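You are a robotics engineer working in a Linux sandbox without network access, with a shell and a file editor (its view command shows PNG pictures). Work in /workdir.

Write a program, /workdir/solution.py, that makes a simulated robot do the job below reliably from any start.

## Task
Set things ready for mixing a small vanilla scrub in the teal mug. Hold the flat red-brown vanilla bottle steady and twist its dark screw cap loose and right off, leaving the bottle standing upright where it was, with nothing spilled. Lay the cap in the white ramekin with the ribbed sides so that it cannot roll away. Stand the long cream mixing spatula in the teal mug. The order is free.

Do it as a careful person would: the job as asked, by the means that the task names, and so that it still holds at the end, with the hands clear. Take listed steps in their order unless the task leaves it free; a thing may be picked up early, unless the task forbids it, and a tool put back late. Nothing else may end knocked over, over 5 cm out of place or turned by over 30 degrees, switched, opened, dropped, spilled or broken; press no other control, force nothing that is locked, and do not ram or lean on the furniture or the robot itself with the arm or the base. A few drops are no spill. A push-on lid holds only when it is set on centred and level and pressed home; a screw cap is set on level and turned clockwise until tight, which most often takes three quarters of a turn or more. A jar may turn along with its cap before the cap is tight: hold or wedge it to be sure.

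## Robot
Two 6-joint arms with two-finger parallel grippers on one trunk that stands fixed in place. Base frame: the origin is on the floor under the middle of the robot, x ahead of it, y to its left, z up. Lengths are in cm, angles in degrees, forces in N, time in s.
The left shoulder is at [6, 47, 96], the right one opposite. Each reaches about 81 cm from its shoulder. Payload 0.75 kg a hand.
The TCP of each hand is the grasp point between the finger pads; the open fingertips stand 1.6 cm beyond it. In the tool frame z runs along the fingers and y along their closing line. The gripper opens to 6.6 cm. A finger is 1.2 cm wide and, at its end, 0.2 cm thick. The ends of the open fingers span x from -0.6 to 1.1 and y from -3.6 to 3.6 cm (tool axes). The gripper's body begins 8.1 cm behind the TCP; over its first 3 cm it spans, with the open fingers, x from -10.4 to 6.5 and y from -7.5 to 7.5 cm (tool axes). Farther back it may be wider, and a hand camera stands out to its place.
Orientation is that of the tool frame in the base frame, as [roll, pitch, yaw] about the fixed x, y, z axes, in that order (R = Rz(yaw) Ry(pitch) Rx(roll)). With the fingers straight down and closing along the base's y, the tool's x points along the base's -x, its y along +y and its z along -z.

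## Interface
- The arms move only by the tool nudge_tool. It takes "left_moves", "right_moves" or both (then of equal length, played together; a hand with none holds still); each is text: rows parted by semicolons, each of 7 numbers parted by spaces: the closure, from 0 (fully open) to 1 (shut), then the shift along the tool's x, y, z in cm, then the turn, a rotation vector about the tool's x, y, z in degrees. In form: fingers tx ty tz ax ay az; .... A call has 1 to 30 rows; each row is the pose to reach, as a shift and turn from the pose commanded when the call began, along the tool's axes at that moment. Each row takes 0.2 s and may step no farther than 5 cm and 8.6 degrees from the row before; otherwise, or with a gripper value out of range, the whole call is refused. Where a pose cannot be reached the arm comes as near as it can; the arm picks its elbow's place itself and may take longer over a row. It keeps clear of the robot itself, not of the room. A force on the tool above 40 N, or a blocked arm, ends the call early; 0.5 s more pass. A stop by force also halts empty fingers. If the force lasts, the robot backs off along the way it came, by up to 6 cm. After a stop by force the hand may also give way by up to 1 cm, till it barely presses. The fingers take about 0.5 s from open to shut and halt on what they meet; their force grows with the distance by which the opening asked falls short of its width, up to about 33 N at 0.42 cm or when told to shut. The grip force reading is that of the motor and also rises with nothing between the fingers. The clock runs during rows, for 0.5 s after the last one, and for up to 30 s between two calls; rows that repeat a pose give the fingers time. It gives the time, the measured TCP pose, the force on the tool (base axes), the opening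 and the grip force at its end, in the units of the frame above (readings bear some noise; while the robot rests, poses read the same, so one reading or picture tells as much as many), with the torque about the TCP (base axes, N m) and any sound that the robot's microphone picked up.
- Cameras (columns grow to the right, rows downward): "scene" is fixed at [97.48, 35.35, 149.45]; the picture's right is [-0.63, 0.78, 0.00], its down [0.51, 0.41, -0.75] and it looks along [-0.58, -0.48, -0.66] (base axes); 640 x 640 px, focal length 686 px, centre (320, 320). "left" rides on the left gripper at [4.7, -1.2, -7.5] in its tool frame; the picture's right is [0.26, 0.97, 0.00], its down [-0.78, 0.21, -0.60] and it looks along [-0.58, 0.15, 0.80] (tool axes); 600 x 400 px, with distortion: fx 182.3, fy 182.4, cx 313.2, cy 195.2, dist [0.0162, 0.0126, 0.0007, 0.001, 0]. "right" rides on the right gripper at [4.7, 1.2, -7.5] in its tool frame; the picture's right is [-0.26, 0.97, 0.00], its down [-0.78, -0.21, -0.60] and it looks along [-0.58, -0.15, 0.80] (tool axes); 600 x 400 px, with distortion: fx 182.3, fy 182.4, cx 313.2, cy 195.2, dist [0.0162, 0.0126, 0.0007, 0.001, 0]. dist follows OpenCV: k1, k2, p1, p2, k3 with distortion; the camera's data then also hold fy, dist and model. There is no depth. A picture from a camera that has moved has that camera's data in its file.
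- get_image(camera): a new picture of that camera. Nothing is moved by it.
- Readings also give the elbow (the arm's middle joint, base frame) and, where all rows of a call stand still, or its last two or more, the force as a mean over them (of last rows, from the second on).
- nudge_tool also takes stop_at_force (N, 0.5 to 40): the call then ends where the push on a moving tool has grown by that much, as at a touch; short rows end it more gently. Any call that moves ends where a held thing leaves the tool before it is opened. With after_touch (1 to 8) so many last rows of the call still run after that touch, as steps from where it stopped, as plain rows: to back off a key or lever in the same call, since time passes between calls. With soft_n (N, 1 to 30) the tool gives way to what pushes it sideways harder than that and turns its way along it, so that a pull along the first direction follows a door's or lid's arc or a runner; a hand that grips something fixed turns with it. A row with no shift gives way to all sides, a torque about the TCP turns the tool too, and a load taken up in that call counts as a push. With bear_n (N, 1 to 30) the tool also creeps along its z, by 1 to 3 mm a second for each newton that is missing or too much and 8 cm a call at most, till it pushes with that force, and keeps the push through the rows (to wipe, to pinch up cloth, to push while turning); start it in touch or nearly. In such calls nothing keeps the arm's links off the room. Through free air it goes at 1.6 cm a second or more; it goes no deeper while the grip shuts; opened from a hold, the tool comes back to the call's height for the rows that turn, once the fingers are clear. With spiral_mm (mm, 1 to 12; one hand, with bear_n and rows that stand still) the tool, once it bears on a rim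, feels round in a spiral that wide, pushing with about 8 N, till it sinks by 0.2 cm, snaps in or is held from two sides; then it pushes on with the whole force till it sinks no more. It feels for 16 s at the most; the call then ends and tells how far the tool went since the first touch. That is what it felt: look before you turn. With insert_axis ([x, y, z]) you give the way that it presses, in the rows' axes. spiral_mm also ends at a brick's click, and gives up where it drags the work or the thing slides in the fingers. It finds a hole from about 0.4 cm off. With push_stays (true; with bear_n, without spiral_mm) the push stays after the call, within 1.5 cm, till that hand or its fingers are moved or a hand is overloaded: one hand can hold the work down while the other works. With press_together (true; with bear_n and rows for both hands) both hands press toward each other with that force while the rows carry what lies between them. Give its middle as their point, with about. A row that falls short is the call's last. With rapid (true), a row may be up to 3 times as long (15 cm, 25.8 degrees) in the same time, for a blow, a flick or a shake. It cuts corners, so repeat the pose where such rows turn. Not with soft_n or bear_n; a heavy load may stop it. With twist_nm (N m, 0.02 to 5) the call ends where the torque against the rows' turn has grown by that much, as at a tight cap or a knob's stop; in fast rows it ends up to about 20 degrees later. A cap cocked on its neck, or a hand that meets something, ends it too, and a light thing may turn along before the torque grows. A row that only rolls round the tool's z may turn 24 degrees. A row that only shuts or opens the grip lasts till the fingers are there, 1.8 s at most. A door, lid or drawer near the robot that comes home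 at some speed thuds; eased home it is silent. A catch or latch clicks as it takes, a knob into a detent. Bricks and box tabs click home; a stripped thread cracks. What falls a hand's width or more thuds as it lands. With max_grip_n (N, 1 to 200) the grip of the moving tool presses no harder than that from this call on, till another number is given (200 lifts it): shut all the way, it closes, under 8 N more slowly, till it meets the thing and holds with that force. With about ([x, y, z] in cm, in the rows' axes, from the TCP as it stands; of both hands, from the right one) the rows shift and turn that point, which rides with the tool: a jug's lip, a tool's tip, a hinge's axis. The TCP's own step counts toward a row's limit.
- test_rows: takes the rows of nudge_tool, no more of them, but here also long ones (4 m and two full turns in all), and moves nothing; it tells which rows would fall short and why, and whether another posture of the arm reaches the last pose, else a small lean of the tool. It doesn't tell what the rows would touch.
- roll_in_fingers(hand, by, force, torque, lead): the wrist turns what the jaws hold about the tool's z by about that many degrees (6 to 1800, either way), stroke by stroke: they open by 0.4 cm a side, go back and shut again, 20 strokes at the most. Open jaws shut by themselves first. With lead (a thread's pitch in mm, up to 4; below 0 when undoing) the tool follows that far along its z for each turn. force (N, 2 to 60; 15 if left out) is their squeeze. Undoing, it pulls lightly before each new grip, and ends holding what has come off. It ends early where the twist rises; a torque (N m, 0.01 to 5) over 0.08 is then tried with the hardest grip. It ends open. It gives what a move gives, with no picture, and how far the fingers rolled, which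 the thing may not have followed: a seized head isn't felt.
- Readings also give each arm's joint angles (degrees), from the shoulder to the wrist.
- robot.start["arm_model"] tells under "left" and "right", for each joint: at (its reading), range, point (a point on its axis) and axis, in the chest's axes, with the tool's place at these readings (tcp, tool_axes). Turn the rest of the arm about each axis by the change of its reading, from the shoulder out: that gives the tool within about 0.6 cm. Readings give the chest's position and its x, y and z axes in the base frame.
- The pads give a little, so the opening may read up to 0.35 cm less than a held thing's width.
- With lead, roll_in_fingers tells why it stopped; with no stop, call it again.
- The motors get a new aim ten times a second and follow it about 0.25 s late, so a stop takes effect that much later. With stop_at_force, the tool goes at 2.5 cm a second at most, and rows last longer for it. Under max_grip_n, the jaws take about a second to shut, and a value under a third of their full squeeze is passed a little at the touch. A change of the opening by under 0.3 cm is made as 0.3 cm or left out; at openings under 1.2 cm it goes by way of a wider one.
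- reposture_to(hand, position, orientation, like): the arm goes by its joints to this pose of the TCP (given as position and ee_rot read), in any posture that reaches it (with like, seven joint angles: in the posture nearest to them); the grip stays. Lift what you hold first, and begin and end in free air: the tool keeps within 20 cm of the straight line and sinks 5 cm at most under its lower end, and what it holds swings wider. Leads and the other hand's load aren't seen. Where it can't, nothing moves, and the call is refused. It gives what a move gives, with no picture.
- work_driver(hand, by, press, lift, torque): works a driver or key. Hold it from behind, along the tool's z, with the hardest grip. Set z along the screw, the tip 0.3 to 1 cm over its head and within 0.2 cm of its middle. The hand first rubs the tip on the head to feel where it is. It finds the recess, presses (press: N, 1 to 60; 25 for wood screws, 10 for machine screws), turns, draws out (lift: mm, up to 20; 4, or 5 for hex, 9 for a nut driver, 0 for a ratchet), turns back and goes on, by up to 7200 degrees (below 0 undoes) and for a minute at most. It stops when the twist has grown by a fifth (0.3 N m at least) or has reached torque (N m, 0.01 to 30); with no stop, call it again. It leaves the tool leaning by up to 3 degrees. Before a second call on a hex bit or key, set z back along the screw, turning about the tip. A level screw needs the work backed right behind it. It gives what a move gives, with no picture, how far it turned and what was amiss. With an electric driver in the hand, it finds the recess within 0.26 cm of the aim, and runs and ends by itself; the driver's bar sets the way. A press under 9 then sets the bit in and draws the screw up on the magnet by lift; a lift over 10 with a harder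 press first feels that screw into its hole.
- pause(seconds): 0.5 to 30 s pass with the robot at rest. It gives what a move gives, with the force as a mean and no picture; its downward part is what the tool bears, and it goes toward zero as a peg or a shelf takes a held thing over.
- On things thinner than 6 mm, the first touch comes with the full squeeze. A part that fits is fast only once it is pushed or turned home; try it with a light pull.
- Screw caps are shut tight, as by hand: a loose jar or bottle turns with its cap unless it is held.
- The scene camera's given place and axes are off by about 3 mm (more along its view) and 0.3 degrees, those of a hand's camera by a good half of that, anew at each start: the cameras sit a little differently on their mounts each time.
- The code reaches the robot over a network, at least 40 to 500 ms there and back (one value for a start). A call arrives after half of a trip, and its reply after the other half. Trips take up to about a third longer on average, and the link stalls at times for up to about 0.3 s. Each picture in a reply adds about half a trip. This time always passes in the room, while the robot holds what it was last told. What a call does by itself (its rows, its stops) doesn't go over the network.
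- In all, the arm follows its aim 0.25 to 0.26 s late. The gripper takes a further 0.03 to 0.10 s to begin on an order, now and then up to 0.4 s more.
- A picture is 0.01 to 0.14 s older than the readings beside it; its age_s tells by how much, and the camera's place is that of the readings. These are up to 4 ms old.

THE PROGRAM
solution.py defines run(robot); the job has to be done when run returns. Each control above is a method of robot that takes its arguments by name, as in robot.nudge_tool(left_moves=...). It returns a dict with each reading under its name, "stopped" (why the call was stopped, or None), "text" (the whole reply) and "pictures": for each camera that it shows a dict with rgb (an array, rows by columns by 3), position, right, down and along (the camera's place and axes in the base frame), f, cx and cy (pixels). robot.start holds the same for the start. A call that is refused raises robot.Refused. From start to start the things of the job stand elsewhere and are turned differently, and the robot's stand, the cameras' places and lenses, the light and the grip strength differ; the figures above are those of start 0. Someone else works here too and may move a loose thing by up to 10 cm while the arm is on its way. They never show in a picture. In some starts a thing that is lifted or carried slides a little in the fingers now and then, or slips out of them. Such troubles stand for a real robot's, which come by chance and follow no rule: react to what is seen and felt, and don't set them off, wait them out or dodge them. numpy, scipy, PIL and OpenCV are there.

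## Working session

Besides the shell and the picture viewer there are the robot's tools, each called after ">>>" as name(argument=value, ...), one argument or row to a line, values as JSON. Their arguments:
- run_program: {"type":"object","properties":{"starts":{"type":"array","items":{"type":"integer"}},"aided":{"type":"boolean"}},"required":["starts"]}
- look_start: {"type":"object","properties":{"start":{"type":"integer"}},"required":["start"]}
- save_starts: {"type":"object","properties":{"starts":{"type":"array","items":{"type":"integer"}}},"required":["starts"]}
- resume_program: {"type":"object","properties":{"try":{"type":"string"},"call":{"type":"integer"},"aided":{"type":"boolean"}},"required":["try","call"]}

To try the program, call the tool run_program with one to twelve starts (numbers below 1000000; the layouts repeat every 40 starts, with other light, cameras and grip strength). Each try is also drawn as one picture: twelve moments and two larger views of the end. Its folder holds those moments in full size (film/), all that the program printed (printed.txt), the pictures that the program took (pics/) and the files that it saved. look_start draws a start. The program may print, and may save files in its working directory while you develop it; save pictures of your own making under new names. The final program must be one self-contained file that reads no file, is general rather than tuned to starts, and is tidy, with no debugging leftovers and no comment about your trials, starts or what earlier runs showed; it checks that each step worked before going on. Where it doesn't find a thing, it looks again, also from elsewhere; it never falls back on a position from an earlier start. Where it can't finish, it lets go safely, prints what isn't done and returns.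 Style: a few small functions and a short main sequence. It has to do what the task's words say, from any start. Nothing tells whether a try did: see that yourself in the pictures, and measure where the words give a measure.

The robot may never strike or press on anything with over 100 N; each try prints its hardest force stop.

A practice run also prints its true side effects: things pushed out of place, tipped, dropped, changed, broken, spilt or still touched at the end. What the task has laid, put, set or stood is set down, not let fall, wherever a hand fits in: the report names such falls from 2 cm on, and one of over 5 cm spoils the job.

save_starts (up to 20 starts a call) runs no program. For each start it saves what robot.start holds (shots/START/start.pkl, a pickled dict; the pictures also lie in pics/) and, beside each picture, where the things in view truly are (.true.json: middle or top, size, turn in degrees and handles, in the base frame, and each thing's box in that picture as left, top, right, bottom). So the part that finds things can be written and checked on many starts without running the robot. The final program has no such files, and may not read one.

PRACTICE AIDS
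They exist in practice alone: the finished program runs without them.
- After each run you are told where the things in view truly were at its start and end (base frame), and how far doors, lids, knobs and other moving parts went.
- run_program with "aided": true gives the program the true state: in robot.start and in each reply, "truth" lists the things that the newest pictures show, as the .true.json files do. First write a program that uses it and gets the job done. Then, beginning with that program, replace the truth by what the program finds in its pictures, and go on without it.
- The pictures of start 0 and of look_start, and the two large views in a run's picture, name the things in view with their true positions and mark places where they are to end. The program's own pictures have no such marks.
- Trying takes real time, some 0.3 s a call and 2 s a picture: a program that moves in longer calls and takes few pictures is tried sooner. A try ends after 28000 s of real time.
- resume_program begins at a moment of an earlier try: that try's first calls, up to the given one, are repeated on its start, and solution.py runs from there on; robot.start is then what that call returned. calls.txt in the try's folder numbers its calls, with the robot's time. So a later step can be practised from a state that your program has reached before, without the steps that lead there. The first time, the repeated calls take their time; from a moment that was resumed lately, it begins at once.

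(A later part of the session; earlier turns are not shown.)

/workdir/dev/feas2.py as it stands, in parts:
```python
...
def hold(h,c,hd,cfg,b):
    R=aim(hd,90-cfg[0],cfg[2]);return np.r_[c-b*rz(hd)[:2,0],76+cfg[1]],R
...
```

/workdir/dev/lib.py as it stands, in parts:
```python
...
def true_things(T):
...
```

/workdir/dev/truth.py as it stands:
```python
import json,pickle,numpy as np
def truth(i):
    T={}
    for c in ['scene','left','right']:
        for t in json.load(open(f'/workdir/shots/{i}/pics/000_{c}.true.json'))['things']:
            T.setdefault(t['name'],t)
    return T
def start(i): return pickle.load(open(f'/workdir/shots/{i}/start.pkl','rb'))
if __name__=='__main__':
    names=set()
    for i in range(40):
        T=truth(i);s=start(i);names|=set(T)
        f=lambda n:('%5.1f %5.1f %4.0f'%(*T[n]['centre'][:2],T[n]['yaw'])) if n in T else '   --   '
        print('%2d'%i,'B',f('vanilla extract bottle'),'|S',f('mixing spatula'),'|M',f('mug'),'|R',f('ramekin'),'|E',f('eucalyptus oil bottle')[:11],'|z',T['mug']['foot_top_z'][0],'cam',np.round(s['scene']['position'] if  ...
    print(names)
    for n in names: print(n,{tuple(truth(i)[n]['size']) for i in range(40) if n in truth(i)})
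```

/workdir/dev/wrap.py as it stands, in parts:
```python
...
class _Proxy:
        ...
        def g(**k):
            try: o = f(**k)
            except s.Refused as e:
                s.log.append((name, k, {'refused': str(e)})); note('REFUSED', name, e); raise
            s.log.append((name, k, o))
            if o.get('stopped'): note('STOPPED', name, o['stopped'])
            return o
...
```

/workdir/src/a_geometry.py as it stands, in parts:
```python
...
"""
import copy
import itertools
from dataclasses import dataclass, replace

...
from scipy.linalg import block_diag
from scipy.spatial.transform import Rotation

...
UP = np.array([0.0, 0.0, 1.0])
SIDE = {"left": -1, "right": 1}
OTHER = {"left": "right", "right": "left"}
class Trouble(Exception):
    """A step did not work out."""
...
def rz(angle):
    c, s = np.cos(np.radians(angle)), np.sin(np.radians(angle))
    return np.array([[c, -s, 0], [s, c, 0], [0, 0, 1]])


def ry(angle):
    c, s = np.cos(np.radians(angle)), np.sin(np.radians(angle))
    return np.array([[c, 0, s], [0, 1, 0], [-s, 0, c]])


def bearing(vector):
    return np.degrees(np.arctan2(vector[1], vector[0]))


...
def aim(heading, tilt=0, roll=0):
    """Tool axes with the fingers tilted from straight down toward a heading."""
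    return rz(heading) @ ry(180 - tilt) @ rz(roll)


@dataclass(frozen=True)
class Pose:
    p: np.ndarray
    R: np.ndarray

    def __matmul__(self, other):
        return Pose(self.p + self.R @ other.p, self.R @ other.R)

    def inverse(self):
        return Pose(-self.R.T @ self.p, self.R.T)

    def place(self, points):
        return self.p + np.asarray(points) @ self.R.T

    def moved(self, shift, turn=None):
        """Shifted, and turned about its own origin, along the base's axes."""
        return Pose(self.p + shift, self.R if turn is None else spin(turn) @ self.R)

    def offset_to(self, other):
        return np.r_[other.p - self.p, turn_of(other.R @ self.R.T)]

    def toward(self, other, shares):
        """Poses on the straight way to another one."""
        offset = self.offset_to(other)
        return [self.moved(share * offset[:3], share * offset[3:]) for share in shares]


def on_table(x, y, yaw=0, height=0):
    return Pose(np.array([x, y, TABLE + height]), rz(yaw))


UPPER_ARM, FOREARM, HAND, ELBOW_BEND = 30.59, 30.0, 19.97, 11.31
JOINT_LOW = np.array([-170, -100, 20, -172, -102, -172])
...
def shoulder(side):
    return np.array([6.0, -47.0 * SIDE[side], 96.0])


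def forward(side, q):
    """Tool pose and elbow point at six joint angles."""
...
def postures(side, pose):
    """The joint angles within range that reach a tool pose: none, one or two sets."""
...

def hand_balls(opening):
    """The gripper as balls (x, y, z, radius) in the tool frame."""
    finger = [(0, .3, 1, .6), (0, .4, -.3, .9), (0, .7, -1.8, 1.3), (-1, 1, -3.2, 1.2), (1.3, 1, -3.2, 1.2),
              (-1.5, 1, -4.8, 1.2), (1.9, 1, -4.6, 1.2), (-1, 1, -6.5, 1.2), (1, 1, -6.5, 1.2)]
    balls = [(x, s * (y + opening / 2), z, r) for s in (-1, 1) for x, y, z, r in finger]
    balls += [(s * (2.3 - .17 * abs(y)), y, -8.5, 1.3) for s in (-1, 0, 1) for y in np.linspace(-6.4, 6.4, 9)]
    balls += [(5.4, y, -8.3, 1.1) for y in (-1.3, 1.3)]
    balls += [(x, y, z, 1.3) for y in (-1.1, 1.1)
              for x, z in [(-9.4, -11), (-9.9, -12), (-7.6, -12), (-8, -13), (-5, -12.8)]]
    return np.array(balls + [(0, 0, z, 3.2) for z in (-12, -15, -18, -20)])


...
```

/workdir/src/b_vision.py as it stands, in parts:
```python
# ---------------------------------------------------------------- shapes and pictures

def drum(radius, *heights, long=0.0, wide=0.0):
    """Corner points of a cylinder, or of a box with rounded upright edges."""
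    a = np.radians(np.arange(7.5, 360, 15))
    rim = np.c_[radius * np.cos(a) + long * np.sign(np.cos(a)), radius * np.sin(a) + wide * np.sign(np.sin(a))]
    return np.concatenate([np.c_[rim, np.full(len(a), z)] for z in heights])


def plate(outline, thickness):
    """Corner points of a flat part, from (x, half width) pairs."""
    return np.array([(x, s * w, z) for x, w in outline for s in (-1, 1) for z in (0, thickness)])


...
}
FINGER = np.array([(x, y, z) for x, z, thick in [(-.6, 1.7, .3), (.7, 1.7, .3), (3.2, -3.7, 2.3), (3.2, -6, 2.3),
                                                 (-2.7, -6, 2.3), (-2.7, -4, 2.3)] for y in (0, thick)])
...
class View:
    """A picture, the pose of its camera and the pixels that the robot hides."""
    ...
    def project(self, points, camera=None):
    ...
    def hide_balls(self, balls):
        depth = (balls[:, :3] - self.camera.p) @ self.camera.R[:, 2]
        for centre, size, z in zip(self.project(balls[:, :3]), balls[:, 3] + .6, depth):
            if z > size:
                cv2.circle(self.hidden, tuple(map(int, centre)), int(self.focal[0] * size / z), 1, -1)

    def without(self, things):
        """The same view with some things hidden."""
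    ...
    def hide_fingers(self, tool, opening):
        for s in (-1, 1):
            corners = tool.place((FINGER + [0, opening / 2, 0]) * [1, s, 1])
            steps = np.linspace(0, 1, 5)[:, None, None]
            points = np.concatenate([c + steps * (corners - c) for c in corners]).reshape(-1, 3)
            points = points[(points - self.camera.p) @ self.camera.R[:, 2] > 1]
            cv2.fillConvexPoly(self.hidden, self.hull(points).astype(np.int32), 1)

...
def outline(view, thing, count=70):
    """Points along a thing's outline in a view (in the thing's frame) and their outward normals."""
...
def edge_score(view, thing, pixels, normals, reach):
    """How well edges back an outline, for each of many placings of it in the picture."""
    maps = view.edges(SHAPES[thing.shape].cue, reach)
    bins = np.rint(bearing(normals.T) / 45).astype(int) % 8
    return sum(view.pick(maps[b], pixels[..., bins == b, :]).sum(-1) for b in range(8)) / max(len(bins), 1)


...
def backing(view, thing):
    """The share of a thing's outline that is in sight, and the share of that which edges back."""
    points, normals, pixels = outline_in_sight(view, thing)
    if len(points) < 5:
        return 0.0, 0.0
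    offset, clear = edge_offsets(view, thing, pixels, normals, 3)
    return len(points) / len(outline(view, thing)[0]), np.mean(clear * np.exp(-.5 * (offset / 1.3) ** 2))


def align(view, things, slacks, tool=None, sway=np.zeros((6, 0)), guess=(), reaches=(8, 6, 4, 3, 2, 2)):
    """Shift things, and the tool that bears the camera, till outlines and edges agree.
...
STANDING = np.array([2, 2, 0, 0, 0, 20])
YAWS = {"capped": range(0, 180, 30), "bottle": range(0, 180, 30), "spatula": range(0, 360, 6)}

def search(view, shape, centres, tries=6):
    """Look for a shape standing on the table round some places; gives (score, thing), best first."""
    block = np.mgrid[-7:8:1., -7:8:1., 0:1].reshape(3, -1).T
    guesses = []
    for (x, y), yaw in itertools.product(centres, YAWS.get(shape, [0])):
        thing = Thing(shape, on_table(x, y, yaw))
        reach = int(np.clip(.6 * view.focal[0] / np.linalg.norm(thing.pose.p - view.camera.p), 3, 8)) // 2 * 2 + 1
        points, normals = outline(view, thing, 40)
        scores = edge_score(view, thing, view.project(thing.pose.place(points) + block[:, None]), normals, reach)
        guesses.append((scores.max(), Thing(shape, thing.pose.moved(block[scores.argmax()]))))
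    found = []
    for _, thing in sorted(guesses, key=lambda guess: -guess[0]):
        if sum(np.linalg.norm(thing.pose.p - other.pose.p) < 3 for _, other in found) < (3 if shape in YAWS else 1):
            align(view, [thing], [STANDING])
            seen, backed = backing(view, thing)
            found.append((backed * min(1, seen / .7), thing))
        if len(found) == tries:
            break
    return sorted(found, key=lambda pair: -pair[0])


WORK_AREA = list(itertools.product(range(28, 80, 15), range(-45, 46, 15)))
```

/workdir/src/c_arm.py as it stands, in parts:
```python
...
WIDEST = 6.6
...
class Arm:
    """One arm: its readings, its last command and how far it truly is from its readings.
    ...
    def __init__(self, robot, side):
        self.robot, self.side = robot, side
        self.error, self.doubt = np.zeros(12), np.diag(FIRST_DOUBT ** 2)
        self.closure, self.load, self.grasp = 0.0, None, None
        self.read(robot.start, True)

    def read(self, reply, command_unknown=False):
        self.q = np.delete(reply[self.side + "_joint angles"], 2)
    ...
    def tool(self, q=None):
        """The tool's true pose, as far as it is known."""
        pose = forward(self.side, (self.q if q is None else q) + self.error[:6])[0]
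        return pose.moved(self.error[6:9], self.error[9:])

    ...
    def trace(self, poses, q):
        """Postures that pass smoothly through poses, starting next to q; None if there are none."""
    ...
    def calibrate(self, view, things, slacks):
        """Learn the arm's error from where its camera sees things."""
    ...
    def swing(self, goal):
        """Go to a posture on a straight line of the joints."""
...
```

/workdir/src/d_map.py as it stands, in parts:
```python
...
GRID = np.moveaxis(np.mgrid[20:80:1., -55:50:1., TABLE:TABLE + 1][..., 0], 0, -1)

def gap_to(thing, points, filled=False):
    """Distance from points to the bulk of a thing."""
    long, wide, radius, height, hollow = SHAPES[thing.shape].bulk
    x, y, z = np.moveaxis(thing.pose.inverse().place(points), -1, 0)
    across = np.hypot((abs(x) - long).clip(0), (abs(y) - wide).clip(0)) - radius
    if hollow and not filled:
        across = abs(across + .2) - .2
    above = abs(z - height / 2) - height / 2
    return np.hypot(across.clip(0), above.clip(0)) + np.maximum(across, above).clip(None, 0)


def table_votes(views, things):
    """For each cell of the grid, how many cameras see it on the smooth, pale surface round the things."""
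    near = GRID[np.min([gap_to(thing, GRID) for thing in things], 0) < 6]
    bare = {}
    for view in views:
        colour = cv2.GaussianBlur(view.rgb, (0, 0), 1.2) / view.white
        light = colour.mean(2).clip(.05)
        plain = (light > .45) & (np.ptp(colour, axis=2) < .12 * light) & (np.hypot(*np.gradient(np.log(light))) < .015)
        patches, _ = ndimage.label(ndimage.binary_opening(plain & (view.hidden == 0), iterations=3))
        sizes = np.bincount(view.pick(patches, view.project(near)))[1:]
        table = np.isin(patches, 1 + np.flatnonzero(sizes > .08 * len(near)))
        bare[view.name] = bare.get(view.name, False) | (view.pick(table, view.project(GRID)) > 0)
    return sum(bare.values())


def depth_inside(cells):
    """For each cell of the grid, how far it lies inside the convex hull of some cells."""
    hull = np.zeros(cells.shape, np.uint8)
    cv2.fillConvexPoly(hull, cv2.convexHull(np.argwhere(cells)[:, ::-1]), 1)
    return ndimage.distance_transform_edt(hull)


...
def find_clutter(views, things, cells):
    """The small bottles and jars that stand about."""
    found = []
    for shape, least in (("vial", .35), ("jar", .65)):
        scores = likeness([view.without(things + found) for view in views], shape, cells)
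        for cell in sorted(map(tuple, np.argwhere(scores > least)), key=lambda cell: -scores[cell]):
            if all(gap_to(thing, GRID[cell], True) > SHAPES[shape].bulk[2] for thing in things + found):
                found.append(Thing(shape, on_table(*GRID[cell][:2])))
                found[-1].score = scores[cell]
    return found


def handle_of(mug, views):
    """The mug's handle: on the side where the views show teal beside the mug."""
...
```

View /workdir/dev/z.png

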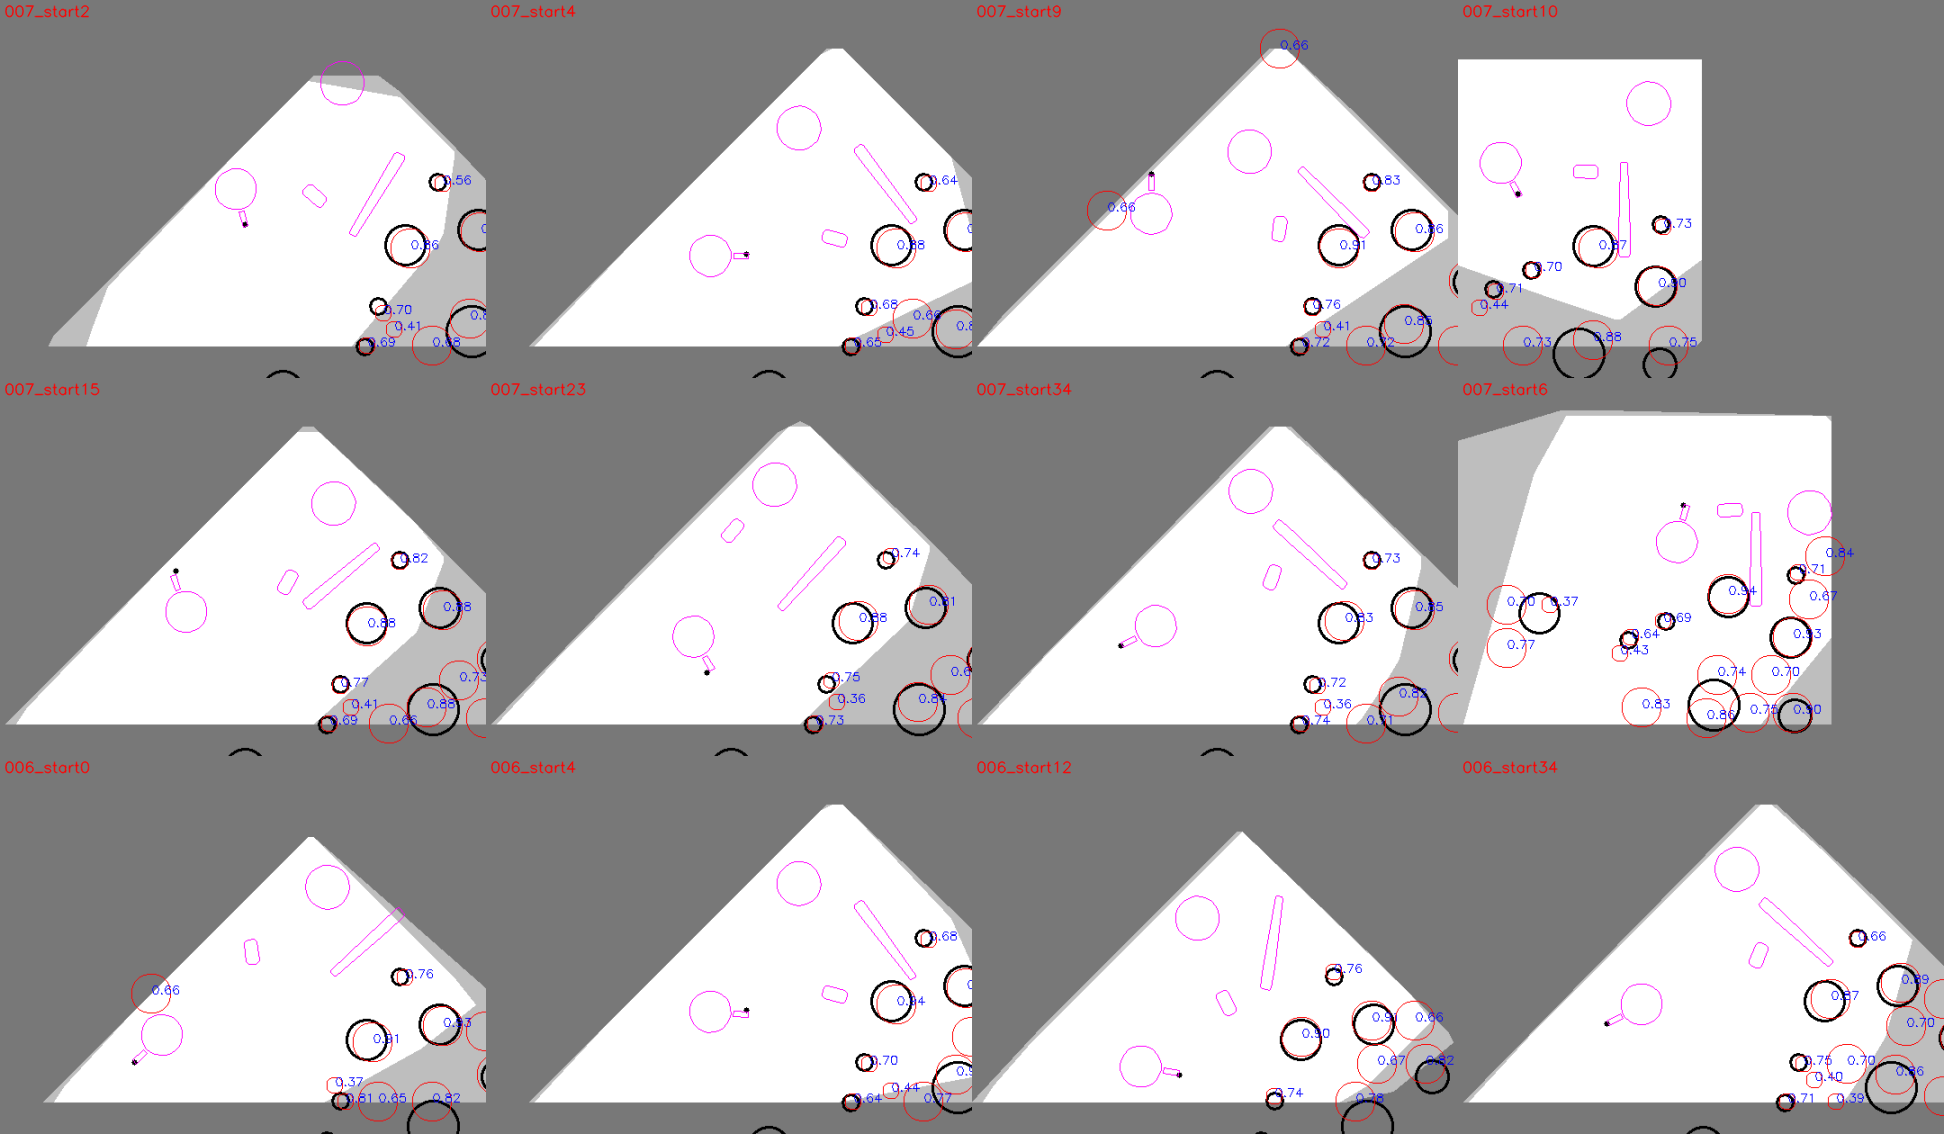

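```bash
cd /workdir; python - <<'E'
s=open('/workdir/src/d_map.py').read()
a=s.index('def gap_to');b=s.index('def table_votes')
s=s[:a]+'''def gaps(things, points, filled=False):
    """Distance from each of some points to the nearest bulk of some things."""
    long, wide, radius, height, hollow = np.array([SHAPES[thing.shape].bulk for thing in things]).T[..., None]
    places, axes = np.array([thing.pose.p for thing in things]), np.array([thing.pose.R for thing in things])
    x, y, z = np.moveaxis((np.reshape(points, (-1, 3)) - places[:, None]) @ axes, -1, 0)
    across = np.hypot(np.maximum(abs(x) - long, 0), np.maximum(abs(y) - wide, 0)) - radius
    across = across if filled else np.where(hollow, abs(across + .2) - .2, across)
    above = abs(z - height / 2) - height / 2
    apart = np.hypot(np.maximum(across, 0), np.maximum(above, 0)) + np.minimum(np.maximum(across, above), 0)
    return apart.min(0).reshape(np.shape(points)[:-1])


def bulk_balls(shape, pose):
    """A thing's bulk as balls."""
    long, _, radius, height, _ = SHAPES[shape].bulk
    rise = max(height / 2 - radius, 0)
    xs, zs = (np.linspace(-half, half, int(half + 1.5)) for half in (long, rise))
    centres = pose.place([(x, 0, z + height / 2) for x in xs for z in zs])
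    return np.c_[centres, np.full(len(centres), radius)]


'''+s[b:]
s=s.replace("GRID[np.min([gap_to(thing, GRID) for thing in things], 0) < 6]","GRID[gaps(things, GRID) < 6]")
s=s.replace('''(("vial", .35), ("jar", .65))''','''(("vial", .45), ("jar", .72))''')
s=s.replace('''        for cell in sorted(map(tuple, np.argwhere(scores > least)), key=lambda cell: -scores[cell]):
            if all(gap_to(thing, GRID[cell], True) > SHAPES[shape].bulk[2] for thing in things + found):
                found.append(Thing(shape, on_table(*GRID[cell][:2])))
                found[-1].score = scores[cell]
''','''        for i, j in sorted(np.argwhere(scores > least), key=lambda cell: -scores[tuple(cell)]):
            if gaps(things + found, GRID[i, j], True) > SHAPES[shape].bulk[2]:
                block = np.s_[i - 1:i + 2, j - 1:j + 2]
                found.append(Thing(shape, on_table(*np.average(GRID[block], (0, 1), np.exp(12 * scores[block]))[:2])))
''')
open('/workdir/src/d_map.py','w').write(s)

s=open('/workdir/src/b_vision.py').read()
a=s.index('@dataclass(frozen=True)\nclass Shape');b=s.index('FINGER =')
s=s[:a]+'''@dataclass(frozen=True)
class Shape:
    """A bulk to keep clear of, and convex parts with mouths that a colour cue sets off in pictures.

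    The bulk is a rounded box: half length and half width of its core, radius, height, and if it is hollow.
    Where the shape truly is, edges back about the usual share of its outline.
    """
    bulk: tuple
    cue: str = ""
    parts: tuple = ()
    mouths: tuple = ()
    usual: float = .9


BODY = np.r_[drum(.8, .05, 6.8, long=1.5, wide=.4), drum(.95, 7.9)]
SPATULA = (plate([(-8.68, .5), (-8.45, .71), (2.9, .43)], .35),
           plate([(2.9, .5), (4.6, 1.03), (8.3, 1.03), (8.73, .7)], .2))
SHAPES = {
    "capped": Shape((1.2, 0, 1.25, 10.5, False), "dark", (BODY, drum(.95, 7.9, 9), drum(1.17, 9.05, 10.42))),
    "bottle": Shape((1.2, 0, 1.25, 10.2, False), "dark", (BODY, drum(.95, 7.9, 10.2))),
    "cap": Shape((0, 0, 1.2, 1.5, False), "dark", (drum(1.17, .05, 1.42),)),
    "mug": Shape((0, 0, 3.9, 9.5, True), "teal", (np.r_[drum(3.83, .55, 9.6), drum(3.45, .05)],),
                 (drum(3.75, 9.5),), .55),
    "handle": Shape((1.4, 0, .7, 8.7, False), "teal", (plate([(-1.8, .5), (1.9, .5)], 8.6),)),
    "ramekin": Shape((0, 0, 4.45, 4.6, True), "light", (), (drum(4.07, 4.5),)),
    "spatula": Shape((7.8, 0, 1, .5, False), "cream", SPATULA),
    "jar": Shape((0, 0, 3.7, 5.9, False), "either", (drum(3.1, .1, 4.5),), (drum(3.65, 5.8),)),
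    "vial": Shape((0, 0, 1.6, 8.3, False), "dark", (drum(1.5, .1, 5.2), drum(1.05, 6.5, 8.25))),
    "table": Shape((200, 200, 0, 40, False)),
    "stand": Shape((30, 60, 0, 7.3, False)),
}
'''+s[b:]
s=s.replace('''@dataclass
class Thing:''','''@dataclass(eq=False)
class Thing:''')
s=s.replace('''    return len(points) / len(outline(view, thing)[0]), np.mean(clear * np.exp(-.5 * (offset / 1.3) ** 2))
''','''    backed = np.mean(clear * np.exp(-.5 * (offset / 1.3) ** 2))
    return len(points) / len(outline(view, thing)[0]), backed / SHAPES[thing.shape].usual
''').replace('"""The share of a thing\'s outline that is in sight, and the share of that which edges back."""','"""The share of a thing\'s outline that is in sight, and how well edges back that (about 1 if it is there)."""')
a=s.index('def search(')
s=s[:a]+'''def search(view, shape, centres, tries=6):
    """The likeliest poses of a shape that stands on the table round some places."""
    block = np.mgrid[-7:8:1., -7:8:1., 0:1].reshape(3, -1).T
    guesses = []
    for (x, y), yaw in itertools.product(centres, YAWS.get(shape, [0])):
        thing = Thing(shape, on_table(x, y, yaw))
        reach = int(np.clip(.6 * view.focal[0] / np.linalg.norm(thing.pose.p - view.camera.p), 3, 8)) // 2 * 2 + 1
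        points, normals = outline(view, thing, 40)
        scores = edge_score(view, thing, view.project(thing.pose.place(points) + block[:, None]), normals, reach)
        guesses.append((scores.max(), Thing(shape, thing.pose.moved(block[scores.argmax()]))))
    found = []
    for _, thing in sorted(guesses, key=lambda guess: -guess[0]):
        alike = sum(np.linalg.norm(thing.pose.p - other.pose.p) < 3 for other in found)
        if len(found) < tries and alike < (3 if shape in YAWS else 1):
            align(view, [thing], [STANDING])
            found.append(thing)
    return found


def support(views, thing):
    """How well all views together back a thing: about 1 if it is there and in sight."""
    seen, backed = np.array([backing(view, thing) for view in views]).T
    return seen @ backed / max(seen.sum(), .6)


def locate(views, shape, centres):
    """The thing of a shape that the views back best, or None if they back none well."""
    thing = max((thing for view in views for thing in search(view, shape, centres)), key=lambda t: support(views, t))
    return thing if support(views, thing) > .6 else None


WORK_AREA = list(itertools.product(range(28, 80, 15), range(-45, 46, 15)))
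'''
open('/workdir/src/b_vision.py','w').write(s)

s=open('/workdir/src/a_geometry.py').read()
s=s.replace('''def hand_balls(opening):
    """The gripper as balls (x, y, z, radius) in the tool frame."""''','''FINGER_BALLS = 18


@functools.lru_cache
def hand_balls(opening):
    """The gripper as balls (x, y, z, radius) in the tool frame, the fingers first."""''')
s=s.replace("import copy\n","import copy\nimport functools\n")
s=s.replace('''    def toward(self''','''    def back(self, distance):
        """Drawn back along its own z."""
        return self.moved(-distance * self.R[:, 2])

    def toward(self''')
open('/workdir/src/a_geometry.py','w').write(s)
E
cat > src/e_bench.py <<'E'
# ---------------------------------------------------------------- what is known of the work place

TABLE_TOP = Thing("table", on_table(0, 0, 0, -40))
STAND = Thing("stand", on_table(-12, 0))
REST = np.array([32.0, -8, 98, 0, 90, 0])
SETTLED = np.array([.1, .1, 0, 0, 0, 1])


class Bench:
    """The two arms, the things of the job and all that is in their way."""

    def __init__(self, robot):
        self.robot = robot
        self.arms = {side: Arm(robot, side) for side in SIDE}
        self.things, self.clutter, self.stowed = {}, [], []
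        self.handle = self.depth = self.home = None

    def loose(self):
        """The things of the job that no hand holds."""
        return [thing for thing in self.things.values() if all(thing is not arm.load for arm in self.arms.values())]

    def standing(self):
        return [thing for thing in self.loose() if thing not in self.stowed]

    def picture(self, camera):
        view = View(camera, self.robot.get_image(camera=camera)["pictures"][camera])
        for arm in self.arms.values():
            if arm.side == camera:
                view.camera = arm.tool() @ forward(arm.side, arm.q)[0].inverse() @ view.camera
                view.hide_fingers(arm.tool(), arm.opening)
            else:
                view.hide_balls(arm.balls())
        return view

    def uncovered(self, view, thing):
        """A view with all that may stand in front of a thing, or be taken for it, hidden."""
        others = [*self.things.values(), *self.clutter]
        far = np.linalg.norm(thing.pose.p - view.camera.p)
        return view.without([other for other in others if other is not thing and (
            thing.shape == "spatula" or np.linalg.norm(other.pose.p - view.camera.p) < far)])

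    def look(self, arm, target=None):
        """Find the hand among the things by its camera; a target has to be seen where it is thought to be."""
        view, things = self.picture(arm.side), self.standing()
        before = arm.error, arm.doubt, [thing.pose for thing in things]
        slacks = [SETTLED * (3 if thing is target else 1) for thing in things]
        arm.calibrate(view.without([t for t in self.things.values() if t not in things]), things, slacks)
        view.camera = arm.tool() @ arm.mount
        if target:
            seen, backed = backing(self.uncovered(view, target), target)
            note('look', arm.side, target.shape, '%.2f %.2f' % (seen, backed), arm.error, target.pose.p)
            if seen > .15 and backed < .55:
                arm.error, arm.doubt, poses = before
                for thing, pose in zip(things, poses):
                    thing.pose = pose
                raise Trouble(f"the {target.shape} is no longer where it was")
        return view

    def check(self):
        """Make sure by the scene camera that no standing thing has been moved."""
        view = self.picture("scene")
        for thing in self.standing():
            clear, twin = self.uncovered(view, thing), replace(thing)
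            align(clear, [twin], [STANDING])
            seen, backed = backing(clear, twin)
            note('check', thing.shape, '%.2f %.2f' % (seen, backed), twin.pose.p - thing.pose.p)
            if seen > .4 and (backed < .5 or np.linalg.norm(twin.pose.p - thing.pose.p) > 1.2):
                raise Trouble(f"the {thing.shape} is no longer where it was")

    def find(self, views, shapes):
        for name, shape in shapes.items():
            if name not in self.things:
                known = list(self.things.values())
                thing = locate([view.without(known) for view in views], shape, WORK_AREA)
                if thing:
                    self.things[name] = thing

    def survey(self, shapes):
        """Find the things, the clutter and the table's edge with all three cameras."""
        self.things = {name: thing for name, thing in self.things.items() if name not in shapes}
        self.rest()
        views = [self.picture("scene")]
        self.find(views, shapes)
        places = [thing.pose.p for thing in self.things.values()] or [on_table(50, 0).p]
        for arm in self.arms.values():
            for shift in ((-4, 0, 0), (4, 9, 0), (4, -9, 0)):
                self.travel(arm, vantage(arm, np.mean(places, 0) + shift))
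                views.append(self.look(arm))
            self.travel(arm, REST)
        self.find(views, shapes)
        if missing := [name for name in shapes if name not in self.things]:
            raise Trouble(f"cannot find the {' or the '.join(missing)}")
        things = list(self.things.values())
        votes, self.handle = table_votes(views, things), handle_of(self.things["mug"], views)
        self.depth = depth_inside(votes >= 2)
        self.clutter = find_clutter(views, things + [self.handle], depth_inside(votes >= 1) > 2)

    def room(self, arm, q, opening=None, load=None, near=(), gone=None, partner=None):
        """The least gap round an arm in a posture.

        A load is (shape, pose in the tool); it and the fingers may touch the things named near.
        A thing that is gone does not count. The partner is the other arm as balls, if not as it stands.
        """
        balls = arm.balls(q, opening)
        things = [t for t in (*self.loose(), *self.clutter, self.handle, STAND, TABLE_TOP) if t and t is not gone]
        hand, body = balls[:FINGER_BALLS], balls[FINGER_BALLS:]
        if load:
            hand = np.r_[hand, bulk_balls(load[0], arm.tool(q) @ load[1])]
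        partner = self.arms[OTHER[arm.side]].balls() if partner is None else partner
        return min((gaps(things, body[:, :3]) - body[:, 3]).min(),
                   (gaps([t for t in things if t not in near], hand[:, :3]) - hand[:, 3]).min(),
                   (cdist(balls[:, :3], partner[:, :3]) - balls[:, 3:] - partner[:, 3]).min() + 1)

    def travel(self, arm, goal):
        """Swing an arm to a posture by the clearest of some ways."""
        load = arm.load and (arm.load.shape, arm.grasp.inverse())
        rises = itertools.product([np.array([0, rise, 0, 0, 0, 0]) for rise in (0, 10, 20, 35)], repeat=2)
        ways = [[arm.q - first, goal - second, goal] for first, second in rises]
        best = np.inf, None
        for way in ways + [[first, REST, second, goal] for first, second, _ in ways]:
            legs = [(a, b) for a, b in zip([arm.q] + way, way) if abs(b - a).max() > .5]
            path = [q for a, b in legs for q in np.linspace(a, b, int(abs(b - a) @ [.4, .4, .3, .1, .15, .1]) + 2)]
            cost = .1 * len(path) + len(legs)
            for q in path:
                if cost < best[0]:
                    gap = self.room(arm, q, load=load)
                    cost += 10 * np.exp(-gap) if gap > -.3 else np.inf
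            if cost < best[0]:
                best = cost, legs
        if best[1] is None:
            raise Trouble(f"the {arm.side} arm has no clear way")
        for _, q in best[1]:
            arm.swing(q)

    def rest(self):
        for arm in self.arms.values():
            if abs(arm.q - REST).max() > 3:
                self.travel(arm, REST)


def vantage(arm, point):
    """A posture high over the table in which the hand points at a place."""
    away = (point - shoulder(arm.side)) * [1, 1, 0]
    for short in range(4, 60, 2):
        where = point - short * away / np.linalg.norm(away) + 30 * UP
        found = arm.postures(Pose(where, aim(bearing(away), np.degrees(np.arctan2(short, 30)))), REST)
        if found and found[0][2] > 40:
            return found[0]
    raise Trouble("no posture to look from")
E
cat > src/f_plan.py <<'E'
# ---------------------------------------------------------------- choosing grasps and places

@dataclass(frozen=True, eq=False)
class Grasp:
    """The tool's pose in a thing's frame, the thing's width there, and how to come up to it."""
    pose: Pose
    width: float
    opening: float
    back: float
    cost: float


def grasp_at(point, heading, tilt, roll, *rest):
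    return Grasp(Pose(np.array(point, float), aim(heading, tilt, roll)), *rest)


def body_grasp(heading, tilt, roll, short, cost):
    """The bottle by its flat faces or, less firmly, by its narrow sides."""
    faces = heading % 180 == 0
    point = rz(heading) @ [-short * (1.3 if faces else .5), 0, 5.5]
    return grasp_at(point, heading, tilt, roll, *((2.5, 5.5, 8, cost) if faces else (4.6, WIDEST, 8, cost + 12)))


def flat_grasp(x, heading, tilt, roll, *rest):
    """A low thing, with the fingertips on the table."""
    tips = np.array([(edge, 0, 1.6) for edge in (-.6, .7)]) @ aim(0, tilt, roll).T
    return grasp_at([x, 0, 0] + rz(heading) @ [-tips[:, 0].mean(), 0, -tips[:, 2].min()], heading, tilt, roll, *rest)


QUARTERS = range(0, 360, 90)
HOLDS = [body_grasp(heading, tilt, roll, 1, cost) for heading in QUARTERS
         for tilt, roll, cost in ((60, 180, 0), (54, 180, 1), (75, 0, 3))]
CARRIES = [body_grasp(heading, tilt, roll, 0, 0) for heading in QUARTERS for tilt in (0, 25, 50) for roll in (0, 180)]
CARRIES += [grasp_at((0, 0, 9.7), heading, tilt, 0, 2.2, 5, 7, 25) for heading in range(0, 360, 30)
            for tilt in (0, 25, 45, 65)]
CAP_GRASPS = [flat_grasp(0, heading, tilt, 0, 2.1, 4.5, 7, tilt / 5) for heading in range(0, 360, 30)
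              for tilt in (0, 20, 40)]
SPATULA_GRASPS = [flat_grasp(x, heading, tilt, roll, 1.2, 3.6, 7, tilt / 15 + abs(x + 5.5) + 6 * (heading != roll))
                  for x in (-4, -5.5, -7) for heading in (0, 180) for tilt in (0, 20, 40, 55) for roll in (0, 180)
                  if tilt or not heading]


def strain(path):
    """The cost of coming near a stretched elbow or a straight wrist."""
    path = np.array(path)
    return 0.05 * max(45 - path[:, 2].min(), 0) ** 2 + .1 * max(28 - abs(path[:, 4]).min(), 0) ** 2


def stretch(bench, arm, poses, starts=None, **situation):
    """The cost of a straight run of the tool through poses, and its postures; inf if it cannot be done."""
    paths = [arm.trace(poses, q) for q in (arm.postures(poses[0]) if starts is None else starts)]
    paths = [path for path in paths if path and min(abs(q[4]) for q in path) > 12]
    if not paths:
        return np.inf, None
    path = min(paths, key=lambda path: strain(path) + .02 * abs(np.array(path)[:, [3, 5]]).max(0).sum())
    gap = 9
    for q in path[::-1]:
        gap = min(gap, bench.room(arm, q, **situation))
        if gap < .2:
            return np.inf, None
    return strain(path) + 60 * np.exp(-1.3 * gap), path


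def reach(bench, arm, thing, grasp, pose=None):
    """The cost of coming up to a thing, or of leaving it, and the postures on the way."""
    at = (pose or thing.pose) @ grasp.pose
    poses = [at.back(share * grasp.back) for share in (1, .5, 0)]
    cost, path = stretch(bench, arm, poses, opening=grasp.opening, near=[TABLE_TOP], gone=thing)
    return cost + grasp.cost, path


def picks(bench, thing, grasps, pose=None):
    """All ways to take a thing as (cost, arm, grasp, postures), the best first."""
    ways = [(arm, grasp, *reach(bench, arm, thing, grasp, pose)) for arm in bench.arms.values() for grasp in grasps]
    return sorted(((cost, arm, grasp, path) for arm, grasp, cost, path in ways if path), key=lambda way: way[0])


def low_carry(bench, arm, thing, grasp, q, goal):
    """The cost of carrying a thing straight to a goal, and the least height that does for it."""
    offset = thing.pose.offset_to(goal)
    steps = int(max(np.linalg.norm(offset[:3]) / 3, np.linalg.norm(offset[3:]) / 15)) + 2
    for lift in (1.5, 6.5, 12):
        poses = [pose.moved(lift * UP) @ grasp for pose in thing.pose.toward(goal, np.linspace(0, 1, steps))]
        flat = [other for other in bench.standing() if other.shape == "spatula"]
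        cost, path = stretch(bench, arm, poses + [goal @ grasp], [q], opening=3, gone=thing,
                             near=[TABLE_TOP, *flat], load=(thing.shape, grasp.inverse()))
        if path:
            return cost + 5 * (lift - 1.5), lift, path
    return np.inf, None, None


def sites(bench, thing, turns, spacing):
    """Free places on the table for a thing as (cost, pose), the nearest first."""
    cells = GRID[::spacing, ::spacing][bench.depth[::spacing, ::spacing] > 3]
    others = [other for other in (*bench.loose(), *bench.clutter, bench.handle, STAND) if other is not thing]
    found = []
    for turn in turns:
        axes = rz(bearing(thing.pose.R[:, 0]) + turn)
        points = cells[:, None] + bulk_balls(thing.shape, Pose(np.zeros(3), axes))[:, :3]
        depth = ndimage.map_coordinates(bench.depth, np.moveaxis(points - GRID[0, 0], -1, 0)[:2], order=1)
        free = (depth.min(1) > 3) & (gaps(others, points, True).min(1) > 3)
        found += [(np.linalg.norm(cell - thing.pose.p) + abs(turn) / 12, Pose(cell, axes)) for cell in cells[free]]
    return sorted(found, key=lambda site: site[0])


def cheapest(options, appraise):
    """The best appraisal (extra cost, plan) of options (cost, ...) that come sorted by cost."""
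    best = np.inf, None
    for cost, *option in options:
        if cost >= best[0]:
            break
        extra, plan = appraise(*option)
        if cost + extra < best[0]:
            best = cost + extra, plan
    return best


TWIST_HEIGHT = 10.3


def twist_posture(bench, twister, bottle, site, holder_balls):
    """The cost of turning the cap from straight above, clear of the holding hand, and the posture over it."""
    def appraise(heading):
        at = Pose(site.p + TWIST_HEIGHT * UP, aim(heading))
        poses = [at.back(5), at] + [at.moved(0, turn * UP) for turn in (-30, 0, 30)]
        cost, path = stretch(bench, twister, poses, opening=3.6, gone=bottle, partner=holder_balls)
        return cost, path and path[0]
    facing = bearing(site.p - shoulder(twister.side))
    return cheapest([(abs(turn) / 30, facing + turn) for turn in (0, -45, 45, -90, 90, -125, 125)], appraise)


def plan_uncapping(bench):
    """Who takes the bottle how and where to, and if that hand can go on to hold it for the twist."""
    bottle = bench.things["bottle"]
    holds, carries = picks(bench, bottle, HOLDS), picks(bench, bottle, CARRIES)[:8]

    def bring(site, options):
        def appraise(arm, grasp, path):
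            if site is bottle.pose:
                return 0, (arm, grasp)
            cost = reach(bench, arm, bottle, grasp, site)[0]
            return cost + (cost < np.inf and low_carry(bench, arm, bottle, grasp.pose, path[-1], site)[0]), (arm, grasp)
        return cheapest(options, appraise)

    def appraise(site):
        best = np.inf, None
        for holder, twister in itertools.permutations(bench.arms.values()):
            if not twister.postures(Pose(site.p + (TWIST_HEIGHT + 5) * UP, aim(0))):
                continue
            for grasp in HOLDS:
                cost, path = reach(bench, holder, bottle, grasp, site)
                if cost < best[0]:
                    cost += twist_posture(bench, twister, bottle, site, holder.balls(path[-1], grasp.width))[0]
                if cost < best[0]:
                    extra, way = bring(site, [hold for hold in holds if hold[1] is holder and hold[2] is grasp])
                    best = min(best, (cost + extra / 2, way and (*way, site, True)), key=lambda option: option[0])
                if cost + 40 < best[0] and site is not bottle.pose:
                    extra, way = bring(site, carries)
                    best = min(best, (cost + extra / 2 + 40, way and (*way, site, False)), key=lambda option: option[0])
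        return best

    options = [(0, bottle.pose)] + [(cost + 8, site) for cost, site in sites(bench, bottle, range(-75, 91, 25), 2)]
    cost, plan = cheapest(options, appraise)
    note('plan_uncapping %.1f' % cost, plan and (plan[0].side, plan[1].width, plan[1].pose.p, plan[1].pose.R[:, 2], bottle.pose.offset_to(plan[2]), plan[3]))
    if not plan:
        raise Trouble("no way to hold the bottle and turn its cap")
    return plan


def in_mug(mug):
    """Poses of the spatula with its blade on the mug's floor, leaning toward the rim."""
    poses = []
    for heading, lean in itertools.product(range(0, 360, 20), (-24, 24)):
        axes = rz(heading) @ ry(90 - lean)
        tip = mug.pose.p + rz(heading) @ [np.sign(lean) * 1.4, 0, 1.1]
        poses.append((0, Pose(tip - axes @ [8.7, 0, .2], axes)))
    return poses


def in_ramekin(ramekin):
    """Poses of the cap just over the ramekin's floor."""
    return [(0, Pose(ramekin.pose.p + 1.6 * UP, rz(heading))) for heading in range(0, 360, 30)]


def stowing(bench, arm, thing, grasp, vessel, goals):
    """The cost of lowering a held thing into a vessel and leaving it, the best goal and the posture over it."""
    rise = SHAPES[vessel.shape].bulk[3] + 1.5

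    def appraise(goal):
        at = goal @ grasp
        poses = [at.moved(share * rise * UP) for share in (1, .5, 0)] + [at.back(3), at.back(6)]
        cost, path = stretch(bench, arm, poses, opening=3.2, near=[vessel, TABLE_TOP], gone=thing)
        return cost, path and (goal, path[0])
    return cheapest(goals, appraise)


def plan_stowing(bench, thing, grasps, vessel, goals):
    """Who takes a thing how; and, if no hand can take it to the vessel, where to lay it for the next try."""
    def reaches_in(arm, grasp):
        return stowing(bench, arm, thing, grasp.pose, vessel, goals)[0]
    reaches_in = functools.lru_cache(None)(reaches_in)

    def direct(options):
        return cheapest(options, lambda arm, grasp, _: (reaches_in(arm, grasp), (arm, grasp, None)))

    def staged(site):
        cost = direct(picks(bench, thing, [g for g in grasps if g.cost < 3], site))[0]
        if cost == np.inf:
            return cost, None
        extra, plan = cheapest(here[:10], lambda arm, grasp, _: (
            reach(bench, arm, thing, grasp, site)[0], (arm, grasp, site)))
        return cost + extra, plan

    here = picks(bench, thing, grasps)
    cost, plan = direct(here)
    if here and cost > here[0][0] + 30:
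        turns = range(-180, 180, 30) if thing.shape == "spatula" else [0]
        other = cheapest([(30 + far, site) for far, site in sites(bench, thing, turns, 4)], staged)
        cost, plan = min((cost, plan), other, key=lambda option: option[0])
    note('plan_stowing %.1f' % cost, thing.shape, plan and (plan[0].side, plan[1].pose.p, plan[1].pose.R[:, 2], plan[1].pose.R[:, 0], plan[2] and thing.pose.offset_to(plan[2])))
    if not plan:
        raise Trouble(f"no way to bring the {thing.shape} to the {vessel.shape}")
    return plan
E
python - <<'E'
s=open('/workdir/src/a_geometry.py').read()
s=s.replace("from scipy.spatial.transform","from scipy.spatial.distance import cdist\nfrom scipy.spatial.transform")
open('/workdir/src/a_geometry.py','w').write(s)
s=open('/workdir/src/c_arm.py').read()
s=s.replace('''        self.read(robot.start, True)
''','''        self.read(robot.start, True)
        self.mount = forward(side, self.q)[0].inverse() @ View(side, robot.start["pictures"][side]).camera
''')
open('/workdir/src/c_arm.py','w').write(s)
E
cat >> dev/lib.py <<'E'
def note(*a): print(*a,flush=True)
def true_clutter(i):
    T=truth(i);e=T['eucalyptus oil bottle'];a=e['yaw']+70;o=np.array([*e['centre'][:2],0])
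    tf=lambda x,y:(o+rz(a)@[x-51.5,y-12.5,0])[:2]
    C=[Thing(s,on_table(*tf(x,y))) for s,x,y in[('vial',51.5,12.5),('jar',55.5,0),('jar',63,11.5),('vial',60,-11.5),('vial',63.5,-18.5),('jar',75.5,-2.6)]]
    L=(GRID-o)@rz(a)+[51.5,12.5,0]
    return C,np.minimum(L[...,0]-20.5,20-L[...,1]).clip(0)
class R0:
    def __init__(s,st): s.start=st
def true_bench(i):
    b=Bench(R0(start(i)));b.things=true_things(truth(i));b.clutter,b.depth=true_clutter(i);m=b.things['mug'].pose
    b.handle=Thing('handle',Pose(m.p+5.7*m.R[:,0],m.R))
    for a in b.arms.values(): a.q=REST.copy()
    return b
E
cat > dev/p1.py <<'E'
from lib import *
for i in (map(int,sys.argv[1:]) if len(sys.argv)>1 else range(40)):
    b=true_bench(i);T=b.things;t=time.time()
    try:
        print(i,end=' ');plan_stowing(b,T['spatula'],SPATULA_GRASPS,T['mug'],in_mug(T['mug']))
    except Trouble as e: print(e)
    t1=time.time();del T['spatula']
    try:
        print('  ',end=' ');plan_uncapping(b)
    except Trouble as e: print(e)
    print('   %.1f %.1f s'%(t1-t,time.time()-t1))
E
cd dev; timeout 500 python p1.py 0 1 2 3 4 5 6 7 8 9 10
```

```text
0 plan_stowing inf spatula None
no way to bring the spatula to the mug
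   plan_uncapping 69.3 ('right', 2.5, array([-1.3,  0. ,  5.5]), array([ 0.97,  0.  , -0.26]), array([-1. , 14.7,  0. ,  0. ,  0. , 75. ]), True)
   1.0 4.2 s
1 plan_stowing 40.1 spatula ('left', array([-4.05,  0.  ,  1.6 ]), array([ 0.,  0., -1.]), array([1., 0., 0.]), None)
   plan_uncapping 46.7 ('left', 2.5, array([-1.3,  0. ,  5.5]), array([ 0.87,  0.  , -0.5 ]), array([ -5.2,  -6.2,   0. ,   0. ,   0. , -25. ]), True)
   1.0 18.4 s
2 plan_stowing 18.3 spatula ('left', array([-3.5 , -0.  ,  1.74]), array([-0.34,  0.  , -0.94]), array([ 0.94, -0.  , -0.34]), None)
   plan_uncapping 83.1 ('left', 4.6, array([0. , 0. , 5.5]), array([ 0.  ,  0.42, -0.91]), array([-4.8,  1.2,  0. ,  0. ,  0. ,  0. ]), False)
   0.0 15.6 s
3 plan_stowing 80.8 spatula ('left', array([-4.91, -0.  ,  1.71]), array([-0.34,  0.  , -0.94]), array([-0.94, -0.  ,  0.34]), array([ -14.3,    3.8,    0. ,   -0. ,   -0. , -180. ]))
   plan_uncapping 45.7 ('right', 4.6, array([0. , 0.5, 5.5]), array([-0.  , -0.87, -0.5 ]), array([0., 0., 0., 0., 0., 0.]), True)
   1.5 22.5 s
4 plan_stowing 73.4 spatula ('left', array([-4.43, -0.  ,  1.61]), array([-0.64,  0.  , -0.77]), array([-0.77, -0.  ,  0.64]), array([-4.8, -2.2,  0. ,  0. ,  0. , 90. ]))
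   plan_uncapping 86.7 ('left', 4.6, array([0. , 0. , 5.5]), array([ 0.  ,  0.42, -0.91]), array([-8.7, -0.9,  0. ,  0. ,  0. , -0. ]), False)
   1.9 12.4 s
5 plan_stowing 53.3 spatula ('left', array([-3.41, -0.  ,  1.71]), array([-0.34,  0.  , -0.94]), array([-0.94, -0.  ,  0.34]), array([ -2.5,   0.9,   0. ,   0. ,   0. , -30. ]))
   plan_uncapping 102.8 ('left', 2.2, array([0. , 0. , 9.7]), array([-0.21, -0.37, -0.91]), array([-7.1,  2.8,  0. ,  0. ,  0. , 25. ]), False)
   1.6 30.7 s
6 plan_stowing 34.6 spatula ('left', array([-4.05,  0.  ,  1.6 ]), array([ 0.,  0., -1.]), array([1., 0., 0.]), None)
   plan_uncapping 68.9 ('left', 2.5, array([0. , 0. , 5.5]), array([ 0.42,  0.  , -0.91]), array([-1.7, -1.3,  0. ,  0. ,  0. , 25. ]), False)
   0.1 42.3 s
7 plan_stowing 96.9 spatula ('left', array([-6.5 , -0.  ,  1.74]), array([-0.34,  0.  , -0.94]), array([ 0.94, -0.  , -0.34]), array([  -7.8,   -1. ,    0. ,   -0. ,   -0. , -150. ]))
   plan_uncapping 32.7 ('right', 2.5, array([ 1.3, -0. ,  5.5]), array([-0.87,  0.  , -0.5 ]), array([0., 0., 0., 0., 0., 0.]), True)
   1.4 17.9 s
8 plan_stowing 6.5 spatula ('left', array([-6.95,  0.  ,  1.6 ]), array([ 0.,  0., -1.]), array([-1.,  0., -0.]), None)
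   plan_uncapping 41.8 ('left', 2.5, array([-1.3,  0. ,  5.5]), array([ 0.81,  0.  , -0.59]), array([-2.2, -2.1,  0. ,  0. ,  0. ,  0. ]), True)
   0.1 21.3 s
9 plan_stowing 14.0 spatula ('left', array([-6.09,  0.  ,  1.71]), array([ 0.34,  0.  , -0.94]), array([0.94, 0.  , 0.34]), None)
   plan_uncapping 78.4 ('left', 2.5, array([-1.3,  0. ,  5.5]), array([ 0.87,  0.  , -0.5 ]), array([-13.1, -16. ,   0. ,   0. ,   0. ,   0. ]), True)
   0.1 32.2 s
10 plan_stowing 23.0 spatula ('right', array([-4.91, -0.  ,  1.71]), array([-0.34,  0.  , -0.94]), array([-0.94, -0.  ,  0.34]), None)
   plan_uncapping 78.1 ('right', 2.5, array([0. , 0. , 5.5]), array([ 0.,  0., -1.]), array([-0.8, 14. ,  0. ,  0. ,  0. ,  0. ]), False)
   0.1 8.7 s
```

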